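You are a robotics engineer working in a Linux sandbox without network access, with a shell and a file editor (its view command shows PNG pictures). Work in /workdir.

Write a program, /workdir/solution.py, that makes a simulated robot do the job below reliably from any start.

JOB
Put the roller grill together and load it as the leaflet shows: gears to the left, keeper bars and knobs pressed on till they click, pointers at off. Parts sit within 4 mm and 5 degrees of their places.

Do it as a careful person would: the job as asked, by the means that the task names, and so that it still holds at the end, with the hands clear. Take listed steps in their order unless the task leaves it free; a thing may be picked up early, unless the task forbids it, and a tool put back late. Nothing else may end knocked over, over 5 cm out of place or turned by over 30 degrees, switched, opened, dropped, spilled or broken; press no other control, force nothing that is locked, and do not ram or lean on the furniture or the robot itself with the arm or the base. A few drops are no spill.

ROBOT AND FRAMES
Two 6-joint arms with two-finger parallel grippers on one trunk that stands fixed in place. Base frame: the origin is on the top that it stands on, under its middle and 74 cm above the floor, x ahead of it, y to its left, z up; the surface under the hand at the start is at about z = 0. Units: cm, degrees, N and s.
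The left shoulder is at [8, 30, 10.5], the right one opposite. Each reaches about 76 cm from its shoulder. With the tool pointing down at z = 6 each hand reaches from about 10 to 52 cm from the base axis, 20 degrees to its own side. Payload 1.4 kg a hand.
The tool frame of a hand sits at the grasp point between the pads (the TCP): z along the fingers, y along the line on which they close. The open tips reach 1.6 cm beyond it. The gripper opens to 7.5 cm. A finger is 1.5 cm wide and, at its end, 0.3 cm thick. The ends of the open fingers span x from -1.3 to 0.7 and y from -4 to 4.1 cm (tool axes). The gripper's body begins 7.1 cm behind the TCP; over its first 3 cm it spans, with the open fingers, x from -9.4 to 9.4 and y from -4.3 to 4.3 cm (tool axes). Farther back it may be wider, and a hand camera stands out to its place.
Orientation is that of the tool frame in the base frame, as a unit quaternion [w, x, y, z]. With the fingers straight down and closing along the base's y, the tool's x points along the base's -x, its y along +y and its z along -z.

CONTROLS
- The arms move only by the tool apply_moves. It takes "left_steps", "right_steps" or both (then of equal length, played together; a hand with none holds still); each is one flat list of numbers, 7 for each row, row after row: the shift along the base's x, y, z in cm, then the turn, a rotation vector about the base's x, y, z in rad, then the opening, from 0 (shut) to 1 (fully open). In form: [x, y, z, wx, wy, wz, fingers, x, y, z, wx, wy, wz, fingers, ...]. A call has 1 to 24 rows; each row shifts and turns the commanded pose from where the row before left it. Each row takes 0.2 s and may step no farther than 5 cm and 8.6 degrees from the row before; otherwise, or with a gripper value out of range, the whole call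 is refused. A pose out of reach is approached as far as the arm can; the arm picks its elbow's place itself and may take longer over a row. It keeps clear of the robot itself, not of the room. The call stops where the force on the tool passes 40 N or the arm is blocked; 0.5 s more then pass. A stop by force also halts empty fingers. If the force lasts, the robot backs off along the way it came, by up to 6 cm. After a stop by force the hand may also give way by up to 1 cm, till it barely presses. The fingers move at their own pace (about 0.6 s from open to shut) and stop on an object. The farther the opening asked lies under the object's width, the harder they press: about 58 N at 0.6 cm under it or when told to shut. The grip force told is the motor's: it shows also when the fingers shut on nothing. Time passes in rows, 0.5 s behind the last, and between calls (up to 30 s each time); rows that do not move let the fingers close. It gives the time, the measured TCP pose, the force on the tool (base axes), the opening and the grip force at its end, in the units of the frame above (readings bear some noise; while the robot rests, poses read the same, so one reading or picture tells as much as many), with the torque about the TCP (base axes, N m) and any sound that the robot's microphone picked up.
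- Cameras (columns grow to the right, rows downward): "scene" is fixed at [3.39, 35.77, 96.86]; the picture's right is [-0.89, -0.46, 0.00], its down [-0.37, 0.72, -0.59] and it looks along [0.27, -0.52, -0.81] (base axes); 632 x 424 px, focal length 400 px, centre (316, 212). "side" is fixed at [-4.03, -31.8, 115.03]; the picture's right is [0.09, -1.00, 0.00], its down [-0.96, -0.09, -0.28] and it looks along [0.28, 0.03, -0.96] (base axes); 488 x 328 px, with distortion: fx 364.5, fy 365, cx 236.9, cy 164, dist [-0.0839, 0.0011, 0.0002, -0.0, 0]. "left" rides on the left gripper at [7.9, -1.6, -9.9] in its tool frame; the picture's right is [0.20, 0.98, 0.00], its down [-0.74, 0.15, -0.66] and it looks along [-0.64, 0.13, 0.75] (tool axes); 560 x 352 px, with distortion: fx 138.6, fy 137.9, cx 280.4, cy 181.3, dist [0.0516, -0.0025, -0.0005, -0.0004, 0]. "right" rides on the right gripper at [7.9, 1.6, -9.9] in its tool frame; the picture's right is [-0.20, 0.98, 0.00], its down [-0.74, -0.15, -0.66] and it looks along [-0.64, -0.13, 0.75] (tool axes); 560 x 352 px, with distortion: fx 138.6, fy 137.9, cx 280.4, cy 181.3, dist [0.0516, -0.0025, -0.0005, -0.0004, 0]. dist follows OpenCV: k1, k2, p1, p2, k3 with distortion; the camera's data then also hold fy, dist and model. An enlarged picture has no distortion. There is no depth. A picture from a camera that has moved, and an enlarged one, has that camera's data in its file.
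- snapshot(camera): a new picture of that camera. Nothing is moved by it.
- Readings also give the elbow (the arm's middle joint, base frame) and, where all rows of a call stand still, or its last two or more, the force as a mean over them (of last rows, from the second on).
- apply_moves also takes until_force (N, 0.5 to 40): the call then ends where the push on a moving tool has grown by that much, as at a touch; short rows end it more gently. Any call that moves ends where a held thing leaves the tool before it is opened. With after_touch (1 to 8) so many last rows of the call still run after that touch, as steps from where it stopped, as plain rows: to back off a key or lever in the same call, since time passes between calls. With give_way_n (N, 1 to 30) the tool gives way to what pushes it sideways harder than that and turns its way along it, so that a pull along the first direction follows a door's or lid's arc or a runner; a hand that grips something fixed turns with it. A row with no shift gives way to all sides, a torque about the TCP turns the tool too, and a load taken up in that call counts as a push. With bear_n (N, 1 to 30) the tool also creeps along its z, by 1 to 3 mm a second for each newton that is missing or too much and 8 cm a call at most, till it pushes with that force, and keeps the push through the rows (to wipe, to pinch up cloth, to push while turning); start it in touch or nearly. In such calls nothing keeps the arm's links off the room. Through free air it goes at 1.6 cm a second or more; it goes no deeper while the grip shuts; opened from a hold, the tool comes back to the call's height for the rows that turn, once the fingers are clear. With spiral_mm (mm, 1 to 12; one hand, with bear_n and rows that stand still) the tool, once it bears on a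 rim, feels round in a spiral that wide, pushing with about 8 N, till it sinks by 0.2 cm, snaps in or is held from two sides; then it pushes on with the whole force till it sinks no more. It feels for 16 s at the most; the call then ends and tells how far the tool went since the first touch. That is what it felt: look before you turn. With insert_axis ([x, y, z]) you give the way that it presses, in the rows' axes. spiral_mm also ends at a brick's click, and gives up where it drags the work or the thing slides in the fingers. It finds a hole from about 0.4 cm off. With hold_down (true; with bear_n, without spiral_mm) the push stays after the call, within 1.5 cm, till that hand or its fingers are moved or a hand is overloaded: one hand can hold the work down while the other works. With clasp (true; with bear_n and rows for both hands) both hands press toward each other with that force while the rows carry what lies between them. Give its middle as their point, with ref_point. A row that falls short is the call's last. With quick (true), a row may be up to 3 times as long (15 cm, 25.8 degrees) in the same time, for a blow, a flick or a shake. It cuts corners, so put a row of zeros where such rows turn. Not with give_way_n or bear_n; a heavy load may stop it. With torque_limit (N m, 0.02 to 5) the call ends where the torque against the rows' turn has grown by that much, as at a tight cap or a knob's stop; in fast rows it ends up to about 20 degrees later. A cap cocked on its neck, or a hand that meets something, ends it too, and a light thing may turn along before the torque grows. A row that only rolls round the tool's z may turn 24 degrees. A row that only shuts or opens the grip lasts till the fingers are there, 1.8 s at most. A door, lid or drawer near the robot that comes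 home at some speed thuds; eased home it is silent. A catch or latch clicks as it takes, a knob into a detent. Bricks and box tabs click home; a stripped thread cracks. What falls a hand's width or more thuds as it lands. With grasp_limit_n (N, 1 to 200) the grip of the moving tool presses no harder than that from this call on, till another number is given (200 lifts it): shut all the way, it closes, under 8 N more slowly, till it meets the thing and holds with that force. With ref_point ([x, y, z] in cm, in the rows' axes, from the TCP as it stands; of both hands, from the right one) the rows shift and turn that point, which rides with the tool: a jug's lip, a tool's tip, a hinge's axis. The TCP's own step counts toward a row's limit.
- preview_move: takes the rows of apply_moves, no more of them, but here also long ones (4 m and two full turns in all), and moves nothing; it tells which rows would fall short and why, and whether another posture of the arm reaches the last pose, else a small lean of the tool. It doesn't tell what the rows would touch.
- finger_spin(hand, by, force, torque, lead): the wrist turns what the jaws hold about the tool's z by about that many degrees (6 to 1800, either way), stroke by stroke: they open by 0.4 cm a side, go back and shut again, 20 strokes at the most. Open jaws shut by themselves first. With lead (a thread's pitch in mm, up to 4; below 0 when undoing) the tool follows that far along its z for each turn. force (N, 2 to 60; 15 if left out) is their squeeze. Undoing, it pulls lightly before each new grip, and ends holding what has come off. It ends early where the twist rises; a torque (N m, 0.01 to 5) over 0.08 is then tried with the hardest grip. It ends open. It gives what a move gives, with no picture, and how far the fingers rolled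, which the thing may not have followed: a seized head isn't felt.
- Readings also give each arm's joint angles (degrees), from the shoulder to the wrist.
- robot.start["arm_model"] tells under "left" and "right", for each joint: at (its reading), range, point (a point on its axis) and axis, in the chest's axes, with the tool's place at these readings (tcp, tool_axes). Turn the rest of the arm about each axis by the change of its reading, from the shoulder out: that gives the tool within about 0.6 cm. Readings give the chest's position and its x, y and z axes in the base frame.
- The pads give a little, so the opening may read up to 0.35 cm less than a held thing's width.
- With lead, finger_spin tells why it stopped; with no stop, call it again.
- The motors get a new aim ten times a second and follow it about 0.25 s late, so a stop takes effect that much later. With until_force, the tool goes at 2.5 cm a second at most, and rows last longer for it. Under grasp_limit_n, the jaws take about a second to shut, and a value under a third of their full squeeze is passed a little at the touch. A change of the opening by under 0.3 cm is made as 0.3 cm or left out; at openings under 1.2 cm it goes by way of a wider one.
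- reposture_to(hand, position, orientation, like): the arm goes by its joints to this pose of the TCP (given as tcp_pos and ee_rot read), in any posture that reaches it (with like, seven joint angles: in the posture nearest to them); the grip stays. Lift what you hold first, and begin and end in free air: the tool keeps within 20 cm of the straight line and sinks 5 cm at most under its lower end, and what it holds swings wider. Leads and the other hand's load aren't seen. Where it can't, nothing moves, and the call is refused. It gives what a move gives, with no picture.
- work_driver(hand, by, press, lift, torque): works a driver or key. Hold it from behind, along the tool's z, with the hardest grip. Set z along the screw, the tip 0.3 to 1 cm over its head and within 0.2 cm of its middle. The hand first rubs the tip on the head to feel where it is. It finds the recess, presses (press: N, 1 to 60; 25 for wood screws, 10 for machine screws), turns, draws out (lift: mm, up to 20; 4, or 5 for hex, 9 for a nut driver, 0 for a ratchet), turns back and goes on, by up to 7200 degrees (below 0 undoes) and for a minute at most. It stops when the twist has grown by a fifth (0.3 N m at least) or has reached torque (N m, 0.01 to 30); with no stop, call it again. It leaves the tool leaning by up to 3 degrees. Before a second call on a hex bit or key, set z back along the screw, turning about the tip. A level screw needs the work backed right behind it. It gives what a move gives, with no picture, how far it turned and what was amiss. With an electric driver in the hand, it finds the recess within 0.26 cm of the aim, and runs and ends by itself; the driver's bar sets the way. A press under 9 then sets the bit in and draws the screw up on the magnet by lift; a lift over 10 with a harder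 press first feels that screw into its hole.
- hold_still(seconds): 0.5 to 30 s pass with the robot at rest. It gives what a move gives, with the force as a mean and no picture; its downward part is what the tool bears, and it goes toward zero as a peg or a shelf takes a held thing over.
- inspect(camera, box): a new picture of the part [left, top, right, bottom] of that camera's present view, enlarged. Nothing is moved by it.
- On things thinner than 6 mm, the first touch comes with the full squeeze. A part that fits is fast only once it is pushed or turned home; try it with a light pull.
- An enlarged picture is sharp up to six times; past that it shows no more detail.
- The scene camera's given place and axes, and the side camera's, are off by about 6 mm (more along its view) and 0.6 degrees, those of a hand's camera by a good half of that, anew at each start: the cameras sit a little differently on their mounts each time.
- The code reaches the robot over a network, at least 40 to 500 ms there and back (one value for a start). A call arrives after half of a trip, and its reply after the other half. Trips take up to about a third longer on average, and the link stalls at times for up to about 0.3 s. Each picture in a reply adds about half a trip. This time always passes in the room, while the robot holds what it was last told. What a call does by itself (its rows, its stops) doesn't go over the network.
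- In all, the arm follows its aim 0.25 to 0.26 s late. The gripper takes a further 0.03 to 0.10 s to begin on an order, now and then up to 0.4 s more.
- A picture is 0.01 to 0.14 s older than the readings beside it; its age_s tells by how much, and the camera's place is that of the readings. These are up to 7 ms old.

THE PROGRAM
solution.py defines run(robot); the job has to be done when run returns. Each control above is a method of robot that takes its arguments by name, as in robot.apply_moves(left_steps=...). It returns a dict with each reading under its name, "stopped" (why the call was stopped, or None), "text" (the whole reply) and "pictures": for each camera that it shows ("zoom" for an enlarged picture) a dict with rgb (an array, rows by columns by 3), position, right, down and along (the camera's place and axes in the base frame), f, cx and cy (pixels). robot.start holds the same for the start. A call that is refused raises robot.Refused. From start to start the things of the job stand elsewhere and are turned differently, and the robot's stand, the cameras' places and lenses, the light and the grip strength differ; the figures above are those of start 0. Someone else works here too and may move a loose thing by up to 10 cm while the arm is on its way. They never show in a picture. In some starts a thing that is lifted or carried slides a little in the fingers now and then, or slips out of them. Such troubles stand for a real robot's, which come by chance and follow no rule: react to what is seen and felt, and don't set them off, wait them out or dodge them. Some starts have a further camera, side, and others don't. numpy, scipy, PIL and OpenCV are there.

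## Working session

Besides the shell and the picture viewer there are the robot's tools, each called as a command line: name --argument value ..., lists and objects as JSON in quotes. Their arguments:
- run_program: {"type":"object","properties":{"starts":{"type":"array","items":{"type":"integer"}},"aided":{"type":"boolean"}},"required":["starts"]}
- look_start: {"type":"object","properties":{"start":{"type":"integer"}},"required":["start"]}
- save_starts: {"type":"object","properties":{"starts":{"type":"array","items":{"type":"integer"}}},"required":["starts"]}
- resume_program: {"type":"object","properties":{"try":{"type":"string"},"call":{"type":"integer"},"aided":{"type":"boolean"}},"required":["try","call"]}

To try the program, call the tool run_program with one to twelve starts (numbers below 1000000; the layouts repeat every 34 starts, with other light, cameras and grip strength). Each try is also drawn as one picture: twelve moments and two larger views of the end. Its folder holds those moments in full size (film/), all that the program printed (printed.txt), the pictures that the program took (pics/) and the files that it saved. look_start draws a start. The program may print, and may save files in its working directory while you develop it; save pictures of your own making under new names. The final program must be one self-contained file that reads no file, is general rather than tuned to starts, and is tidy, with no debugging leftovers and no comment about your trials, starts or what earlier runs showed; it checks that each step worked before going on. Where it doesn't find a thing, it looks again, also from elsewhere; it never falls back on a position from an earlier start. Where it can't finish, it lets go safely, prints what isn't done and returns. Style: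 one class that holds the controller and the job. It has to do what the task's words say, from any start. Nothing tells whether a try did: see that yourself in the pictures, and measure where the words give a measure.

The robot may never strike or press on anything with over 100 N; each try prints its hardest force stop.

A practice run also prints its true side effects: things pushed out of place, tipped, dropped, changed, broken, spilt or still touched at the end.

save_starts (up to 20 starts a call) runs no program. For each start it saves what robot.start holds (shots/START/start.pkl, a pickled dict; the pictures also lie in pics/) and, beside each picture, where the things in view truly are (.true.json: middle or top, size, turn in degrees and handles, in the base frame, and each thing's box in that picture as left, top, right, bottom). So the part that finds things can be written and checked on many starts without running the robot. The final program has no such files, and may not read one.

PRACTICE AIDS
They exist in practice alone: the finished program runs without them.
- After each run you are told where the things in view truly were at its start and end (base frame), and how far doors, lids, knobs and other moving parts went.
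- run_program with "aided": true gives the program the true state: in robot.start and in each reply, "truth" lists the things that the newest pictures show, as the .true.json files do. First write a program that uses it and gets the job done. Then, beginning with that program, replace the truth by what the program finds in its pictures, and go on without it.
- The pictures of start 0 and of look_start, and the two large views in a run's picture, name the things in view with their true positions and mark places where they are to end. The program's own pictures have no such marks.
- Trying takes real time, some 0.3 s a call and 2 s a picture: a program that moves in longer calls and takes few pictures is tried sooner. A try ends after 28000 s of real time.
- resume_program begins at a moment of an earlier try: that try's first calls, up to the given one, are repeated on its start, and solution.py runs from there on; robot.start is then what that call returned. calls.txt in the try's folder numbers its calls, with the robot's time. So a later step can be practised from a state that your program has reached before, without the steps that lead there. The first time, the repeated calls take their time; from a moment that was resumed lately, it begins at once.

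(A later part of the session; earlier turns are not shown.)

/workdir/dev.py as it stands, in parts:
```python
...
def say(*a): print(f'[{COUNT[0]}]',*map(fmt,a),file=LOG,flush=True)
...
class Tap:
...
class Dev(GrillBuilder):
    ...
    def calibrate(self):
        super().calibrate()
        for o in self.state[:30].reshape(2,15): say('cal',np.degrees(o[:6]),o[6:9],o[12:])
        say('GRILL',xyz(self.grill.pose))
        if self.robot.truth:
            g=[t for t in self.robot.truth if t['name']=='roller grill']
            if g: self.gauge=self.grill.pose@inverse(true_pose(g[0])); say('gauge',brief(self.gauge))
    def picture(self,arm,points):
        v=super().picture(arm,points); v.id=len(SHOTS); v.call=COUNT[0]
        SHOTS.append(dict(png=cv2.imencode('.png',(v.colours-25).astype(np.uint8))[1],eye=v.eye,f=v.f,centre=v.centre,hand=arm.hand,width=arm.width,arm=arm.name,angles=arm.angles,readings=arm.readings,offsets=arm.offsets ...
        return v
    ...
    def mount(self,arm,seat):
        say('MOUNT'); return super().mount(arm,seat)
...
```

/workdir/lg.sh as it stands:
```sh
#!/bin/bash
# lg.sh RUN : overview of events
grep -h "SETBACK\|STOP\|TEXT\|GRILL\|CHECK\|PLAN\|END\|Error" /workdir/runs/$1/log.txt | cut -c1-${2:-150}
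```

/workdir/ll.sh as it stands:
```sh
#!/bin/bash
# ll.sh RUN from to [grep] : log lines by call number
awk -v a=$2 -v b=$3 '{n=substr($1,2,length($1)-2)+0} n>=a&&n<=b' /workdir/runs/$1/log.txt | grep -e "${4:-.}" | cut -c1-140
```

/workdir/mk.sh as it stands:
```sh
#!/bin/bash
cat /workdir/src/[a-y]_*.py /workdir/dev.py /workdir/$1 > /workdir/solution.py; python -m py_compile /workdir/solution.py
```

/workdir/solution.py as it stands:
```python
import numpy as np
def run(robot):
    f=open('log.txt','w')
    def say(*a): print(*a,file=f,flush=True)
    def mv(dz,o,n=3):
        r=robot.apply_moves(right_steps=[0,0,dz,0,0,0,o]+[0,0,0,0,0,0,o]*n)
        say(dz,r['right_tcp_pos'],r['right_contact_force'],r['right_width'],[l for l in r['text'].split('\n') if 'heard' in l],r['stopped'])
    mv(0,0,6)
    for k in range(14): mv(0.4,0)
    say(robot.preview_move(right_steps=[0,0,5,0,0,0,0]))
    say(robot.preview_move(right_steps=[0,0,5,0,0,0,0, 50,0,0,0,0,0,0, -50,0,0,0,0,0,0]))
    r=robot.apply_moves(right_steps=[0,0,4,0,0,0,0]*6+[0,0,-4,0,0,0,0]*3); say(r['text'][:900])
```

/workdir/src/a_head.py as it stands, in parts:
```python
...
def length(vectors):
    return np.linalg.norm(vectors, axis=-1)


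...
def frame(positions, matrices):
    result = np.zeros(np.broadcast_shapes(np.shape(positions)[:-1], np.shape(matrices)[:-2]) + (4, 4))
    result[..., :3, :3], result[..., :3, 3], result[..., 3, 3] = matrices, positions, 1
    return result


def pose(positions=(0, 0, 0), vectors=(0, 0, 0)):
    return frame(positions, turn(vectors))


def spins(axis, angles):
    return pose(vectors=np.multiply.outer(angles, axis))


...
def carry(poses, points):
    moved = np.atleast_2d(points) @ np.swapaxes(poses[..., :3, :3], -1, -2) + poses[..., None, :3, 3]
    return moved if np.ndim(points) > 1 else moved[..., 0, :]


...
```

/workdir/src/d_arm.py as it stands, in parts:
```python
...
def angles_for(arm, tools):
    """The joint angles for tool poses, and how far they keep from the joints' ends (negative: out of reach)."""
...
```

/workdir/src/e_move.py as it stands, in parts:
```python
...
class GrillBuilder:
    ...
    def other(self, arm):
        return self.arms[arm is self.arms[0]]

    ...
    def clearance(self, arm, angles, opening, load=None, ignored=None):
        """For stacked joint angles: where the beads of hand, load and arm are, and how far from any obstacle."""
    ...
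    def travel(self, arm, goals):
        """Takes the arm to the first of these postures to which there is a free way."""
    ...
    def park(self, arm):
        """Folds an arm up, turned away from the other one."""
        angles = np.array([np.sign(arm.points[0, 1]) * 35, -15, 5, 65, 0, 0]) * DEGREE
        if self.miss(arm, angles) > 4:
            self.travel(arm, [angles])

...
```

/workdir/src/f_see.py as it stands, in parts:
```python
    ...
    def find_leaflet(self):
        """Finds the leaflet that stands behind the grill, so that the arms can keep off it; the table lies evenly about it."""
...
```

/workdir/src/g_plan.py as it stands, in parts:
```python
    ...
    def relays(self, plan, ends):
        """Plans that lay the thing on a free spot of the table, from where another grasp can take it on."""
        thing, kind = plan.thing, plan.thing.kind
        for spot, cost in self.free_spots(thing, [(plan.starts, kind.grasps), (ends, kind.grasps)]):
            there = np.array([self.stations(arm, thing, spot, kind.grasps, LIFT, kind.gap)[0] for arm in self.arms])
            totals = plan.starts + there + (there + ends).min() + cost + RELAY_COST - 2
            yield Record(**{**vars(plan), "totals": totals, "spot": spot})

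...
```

resume_program --try "023_start3" --call 741

```text
start 3: the program ran to its end; ended at 1656 s after 18 calls; force stops 0; side effects: grill keeper is still touched; picture: runs/025_start3/film.png
truly, at the start (base frame, cm): roller grill middle [35.7, -18.5, 5.6], turned -91.0 degrees; drip pan middle [18.7, -46.8, 1.2], turned -90.0 degrees; steel roller middle [17.0, 5.0, 1.4], turned 100.0 degrees; steel roller middle [31.2, 13.4, 2.7], turned -81.0 degrees; steel roller middle [36.0, 14.2, 2.7], turned -81.0 degrees; steel roller middle [40.7, 14.9, 2.7], turned -81.0 degrees; steel roller middle [45.5, 15.7, 2.7], turned -81.0 degrees; bratwurst middle [61.9, -42.3, 1.6], turned -179.0 degrees; bratwurst middle [55.0, -67.4, 1.1], turned -41.0 degrees; bratwurst middle [51.5, -51.0, 2.1], turned -3.0 degrees; bratwurst middle [51.3, -55.4, 2.1], turned -3.0 degrees; keeper bar middle [32.3, -62.8, 0.7], turned -92.0 degrees; dial knob middle [55.4, 10.3, 1.0], turned -98.0 degrees; keeper bar middle [29.8, -71.9, 0.7], turned -119.0 degrees; dial knob middle [64.7, 13.9, 1.0], turned -76.0 degrees; roller rest middle [36.0, 14.2, 1.4], turned -81.0 degrees
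truly, at the end (base frame, cm): roller grill middle [31.9, -14.4, 5.6], turned -89.0 degrees; drip pan middle [31.3, -18.0, 2.4], turned -88.0 degrees; steel roller middle [24.8, -18.3, 7.8], turned -89.0 degrees; steel roller middle [39.2, -18.0, 7.8], turned -89.0 degrees; steel roller middle [35.6, -18.0, 7.8], turned -89.0 degrees; steel roller middle [32.0, -18.2, 7.8], turned -89.0 degrees; steel roller middle [28.4, -18.4, 7.8], turned -89.0 degrees; bratwurst middle [61.9, -42.3, 1.6], turned -179.0 degrees; bratwurst middle [55.0, -67.4, 1.1], turned -41.0 degrees; bratwurst middle [51.5, -51.0, 2.1], turned -3.0 degrees; bratwurst middle [51.3, -55.4, 2.1], turned -3.0 degrees; keeper bar middle [31.8, -7.9, 17.1], turned -88.0 degrees; dial knob middle [55.4, 10.3, 1.0], turned -98.0 degrees; keeper bar middle [29.8, -71.9, 0.7], turned -119.0 degrees; dial knob middle [64.7, 13.9, 1.0], turned -76.0 degrees; roller rest middle [35.9, 14.2, 1.4], turned -81.0 degrees
```

```bash
cd /workdir && head -9 runs/025_start3/log.txt | cut -c1-200; ./ll.sh 023_start3 735 743 'bear\|TEXT\|fing'
```

```text
0 [29.96, -8.17, 11.83] [-2.0, -0.9, 0.2] 1.52 [] None
0.4 [29.96, -8.19, 11.85] [-1.7, -0.7, -2.0] 1.52 ['heard: pop'] None
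0.4 [29.9, -8.17, 11.87] [-2.3, -2.2, -6.3] 1.52 ['heard: snap'] None
0.4 [29.89, -8.21, 11.89] [-3.2, -2.8, -7.6] 1.52 [] None
0.4 [29.93, -8.17, 12.72] [-1.8, -1.2, -1.9] 1.52 ['heard: pop'] None
0.4 [29.79, -8.23, 13.12] [-1.1, -1.3, -3.1] 1.52 [] None
0.4 [29.93, -8.2, 13.65] [-1.5, -1.1, -2.7] 1.52 [] None
0.4 [29.92, -8.23, 14.04] [-1.7, -2.0, -1.5] 1.52 [] None
0.4 [29.96, -8.19, 14.62] [-1.6, -2.3, -2.7] 1.52 [] None
[737]   bear 8 True z 11.86 F [0 -1 10]
[738]   bear 13 True z 11.81 F [-2 -0 16]
[739] TEXT heard: snap
[739]   bear 18 True z 11.65 F [-1 -1 21]
[740]   bear 0 True z 11.81 F [-2 -1 0]
[741]   fingers 2.60 -> 2.60 0.10
```

View /workdir/m.png

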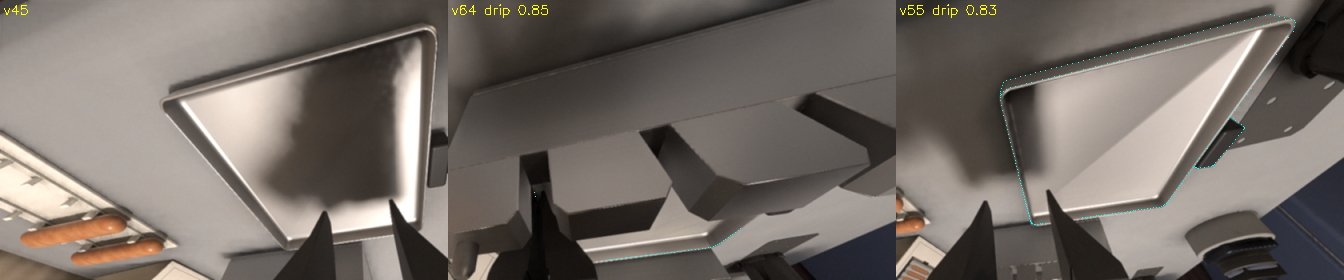

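```bash
cd /workdir
./ll.sh 023_start9 215 239 'seat\|steer\|fing' | tail -12; python -c "
from PIL import Image; im=Image.open('runs/023_start3/film.png'); print(im.size)"; ls runs/023_start3/film
```

```text
[219]   steer 2/0.13 [-0.08 0.09 0.13 -0.1 -0.5 -0.1] z 6.06 F [1 3 -1]
[220]   steer 1/0.13 [0.02 0.01 0.05 0.2 -0.1 0.1] z 5.21 F [1 2 -2]
[222]   steer 2/0.09 [-0 0.02 0.01 -0 -0.8 -0.2] z 4.49 F [1 3 -2]
[223]  seat [0.04 -1.13 1.07 0.3 -0.6 0]
[225]   steer 2/0.13 [0.09 0.05 -0.03 0.6 -0.2 0.2] z 4.13 F [-1 1 -1]
[228]   steer 3/0.09 [0.02 0.03 -0.01 -0.1 0.1 -0.1] z 3.97 F [-3 -2 -1]
[229]  seat [0.03 -0 0.84 -0.4 0.2 0]
[231]   steer 2/0.13 [-0.18 0.1 0.13 -0.6 0.1 0.1] z 3.71 F [-1 1 -3]
[233]   steer 2/0.15 [-0.1 0 0.25 -1.2 -0.3 -0.2] z 3.52 F [-4 -3 1]
[234]  seat [-0.19 0.09 0.26 -0.7 -0 -0.3]
[235]   fingers 3.60 -> 3.56 0.10
[237] SETBACK in check : the drip pan doesn't sit in its place @ check_seat check_seat
(1280, 1000)
00_0s.png
01_57s.png
02_95s.png
03_322s.png
04_578s.png
05_883s.png
06_1207s.png
07_1663s.png
08_2048s.png
09_2526s.png
10_2955s.png
11_3549s.png
```

View /workdir/runs/023_start3/film.png

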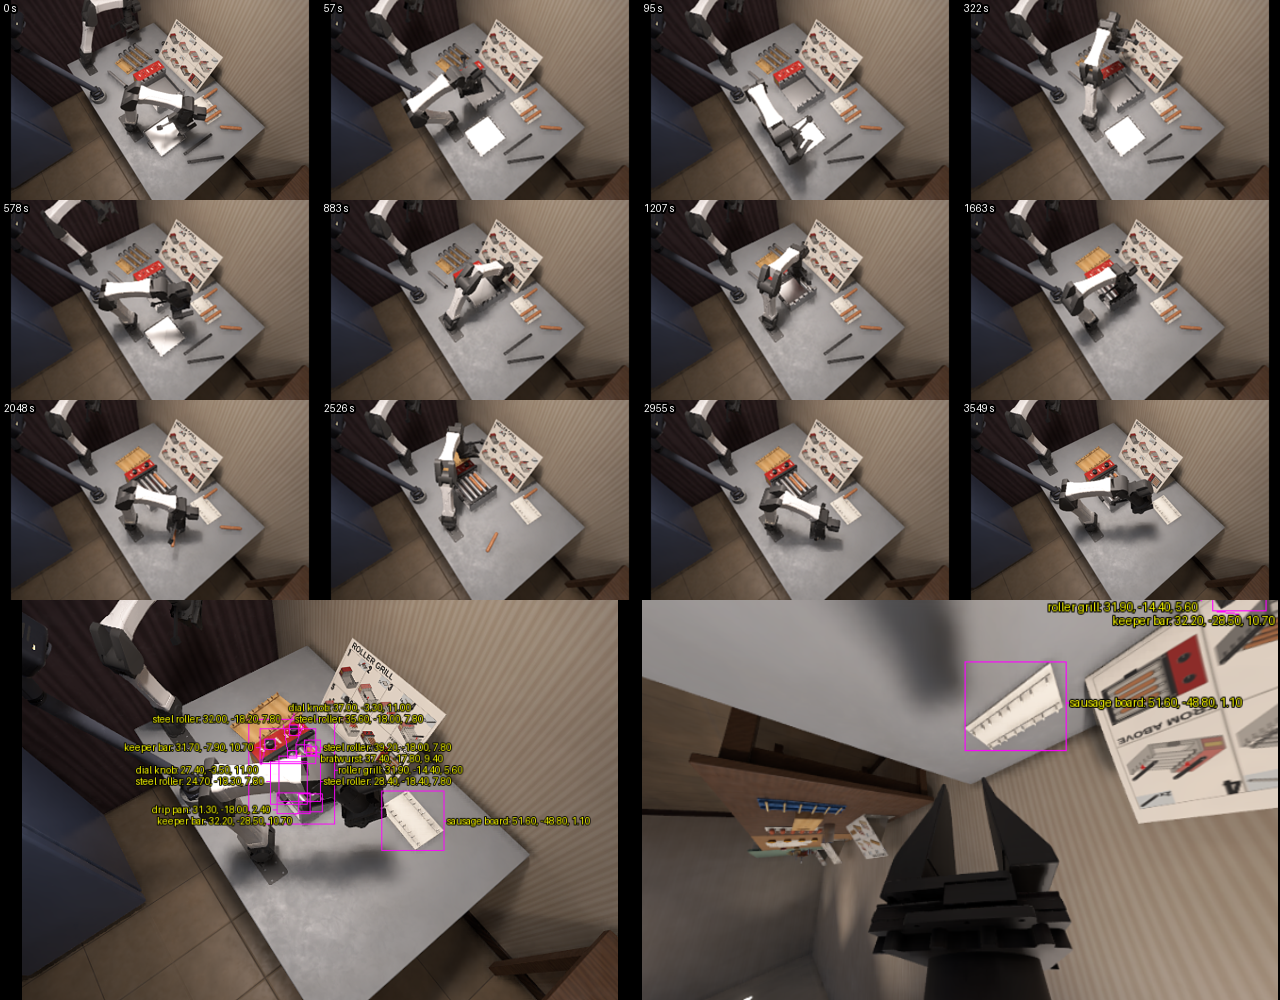

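```bash
cd /workdir && cat > x8.py <<'E'
def run(robot):
    c=Dev(Tap(robot))
    try:
        c.calibrate(); c.find_leaflet(); L=c.things[1].pose@spins(X,-30*DEGREE); c.unseen=[]
        for x,z in ((-15,7),(-5,7),(5,7),(15,7),(-15,18),(-5,18),(5,18),(15,18)):
            t=carry(L,np.array([x,0,z])); arm=c.arms[int(t[1]<0)]; c.park(c.other(arm))
            n=6000; r=c.random; sl=r.normal(0,0.3,(n,3))*(1,1,0); rg=r.uniform(14,26,n)
            S=pose(t)@pose(vectors=(0,0,0))@frame((0,0,0),L[:3,:3])@spins(X,np.pi/2)@pose(vectors=sl)@spins(Z,r.uniform(-np.pi,np.pi,n))@pose(rg[:,None]*Z,np.pi*X)
            a,sp=angles_for(arm,S@pose(vectors=0.25*Y)@pose(-arm.mount[:3,3])); co=4*length(sl)**2+rg/8
            g=a[[i for i in np.argsort(co) if sp[i]>0.1][:300]]; c.travel(arm,g[c.clearance(arm,g,arm.opening)[1].min(1)>2.5][:3])
            c.picture(arm,carry(L,box((x-6,x+6),[0],(z-6.5,z+6.5)))); SHOTS[-1].update(tag='leaf',L=L,xz=(x,z))
    except Exception: say(traceback.format_exc())
    finally: pickle.dump(SHOTS,open('shots.pkl','wb'))
E
./mk.sh x8.py
```

```text
(no output)
```

run_program --starts '[1]'

```text
start 1: the program ran to its end; ended at 104 s after 45 calls; force stops 0; side effects: none; picture: runs/026_start1/film.png
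truly, at the start (base frame, cm): roller grill middle [34.4, 1.0, 5.6], turned -96.0 degrees; drip pan middle [33.0, -26.1, 1.2], turned -87.0 degrees; steel roller middle [22.0, 38.0, 1.4], turned 76.0 degrees; steel roller middle [31.1, 32.4, 2.7], turned -88.0 degrees; steel roller middle [35.9, 32.6, 2.7], turned -88.0 degrees; steel roller middle [40.7, 32.8, 2.7], turned -88.0 degrees; steel roller middle [45.5, 33.0, 2.7], turned -88.0 degrees; bratwurst middle [53.9, -22.4, 2.1], turned -5.0 degrees; bratwurst middle [53.5, -26.8, 2.1], turned -5.0 degrees; bratwurst middle [54.3, -46.6, 1.1], turned 179.0 degrees; bratwurst middle [27.0, -51.9, 1.1], turned -22.0 degrees; keeper bar middle [33.6, -39.9, 0.7], turned -93.0 degrees; dial knob middle [55.8, 35.0, 1.0], turned -147.0 degrees; keeper bar middle [32.5, -44.4, 0.7], turned -90.0 degrees; dial knob middle [63.5, 35.8, 1.0], turned 92.0 degrees; roller rest middle [35.9, 32.6, 1.4], turned -88.0 degrees
truly, at the end (base frame, cm): roller grill middle [34.4, 1.0, 5.6], turned -96.0 degrees; drip pan middle [33.0, -26.1, 1.2], turned -87.0 degrees; steel roller middle [22.0, 38.0, 1.4], turned 76.0 degrees; steel roller middle [31.1, 32.4, 2.7], turned -88.0 degrees; steel roller middle [35.9, 32.6, 2.7], turned -88.0 degrees; steel roller middle [40.7, 32.8, 2.7], turned -88.0 degrees; steel roller middle [45.5, 33.0, 2.7], turned -88.0 degrees; bratwurst middle [53.9, -22.4, 2.1], turned -5.0 degrees; bratwurst middle [53.5, -26.8, 2.1], turned -5.0 degrees; bratwurst middle [54.3, -46.6, 1.1], turned 179.0 degrees; bratwurst middle [27.0, -51.9, 1.1], turned -22.0 degrees; keeper bar middle [33.6, -39.9, 0.7], turned -93.0 degrees; dial knob middle [55.8, 35.0, 1.0], turned -147.0 degrees; keeper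 bar middle [32.5, -44.4, 0.7], turned -90.0 degrees; dial knob middle [63.5, 35.8, 1.0], turned 92.0 degrees; leaflet middle [62.2, 4.0, 13.3], turned -90.0 degrees
```

```bash
cd /workdir && ls && wc -l src/*.py
```

```text
__pycache__
a.txt
b.txt
cal1.pkl
cal9.pkl
cand_102.pkl
cand_104.pkl
cand_106.pkl
cand_109.pkl
cand_110.pkl
cand_112.pkl
cand_114.pkl
cand_116.pkl
cand_119.pkl
cand_123.pkl
cand_128.pkl
cand_131.pkl
d1.py
d2.py
d3.py
d4.py
d5.py
d6.py
d7.out
d7.py
d8.py
d9.py
dev.py
e1.py
e2.py
e3.py
e4.py
ed.py
explib.py
gp.pkl
kin.py
leaf.pkl
lg.py
lg.sh
ll.sh
load.py
m.png
m2.png
mk.sh
mkexp.sh
mock.py
mock_a.txt
mock_b.txt
montage.py
old
pfit.py
pics
plot.py
runs
shots
solution.py
sq.py
src
start0
sv.py
t1.py
t10.py
t11.py
t12.py
t13.py
t14.py
t15.py
t16.py
t17.py
t18.py
t2.py
t3.py
t4.py
t5.py
t6.py
t7.py
t8.py
t9.py
top.py
truth.py
ver_102.pkl
ver_104.pkl
ver_106.pkl
ver_109.pkl
ver_110.pkl
ver_112.pkl
ver_114.pkl
ver_116.pkl
ver_119.pkl
ver_123.pkl
ver_128.pkl
ver_131.pkl
vis0.py
x0.py
x1.py
x2.py
x3.py
x4.py
x5.py
x6.py
x7.py
x8.py
  167 src/a_head.py
  201 src/b_shapes.py
  185 src/c_vision.py
  108 src/d_arm.py
  213 src/e_move.py
  262 src/f_see.py
   85 src/g_plan.py
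  208 src/h_job.py
 1429 total
```

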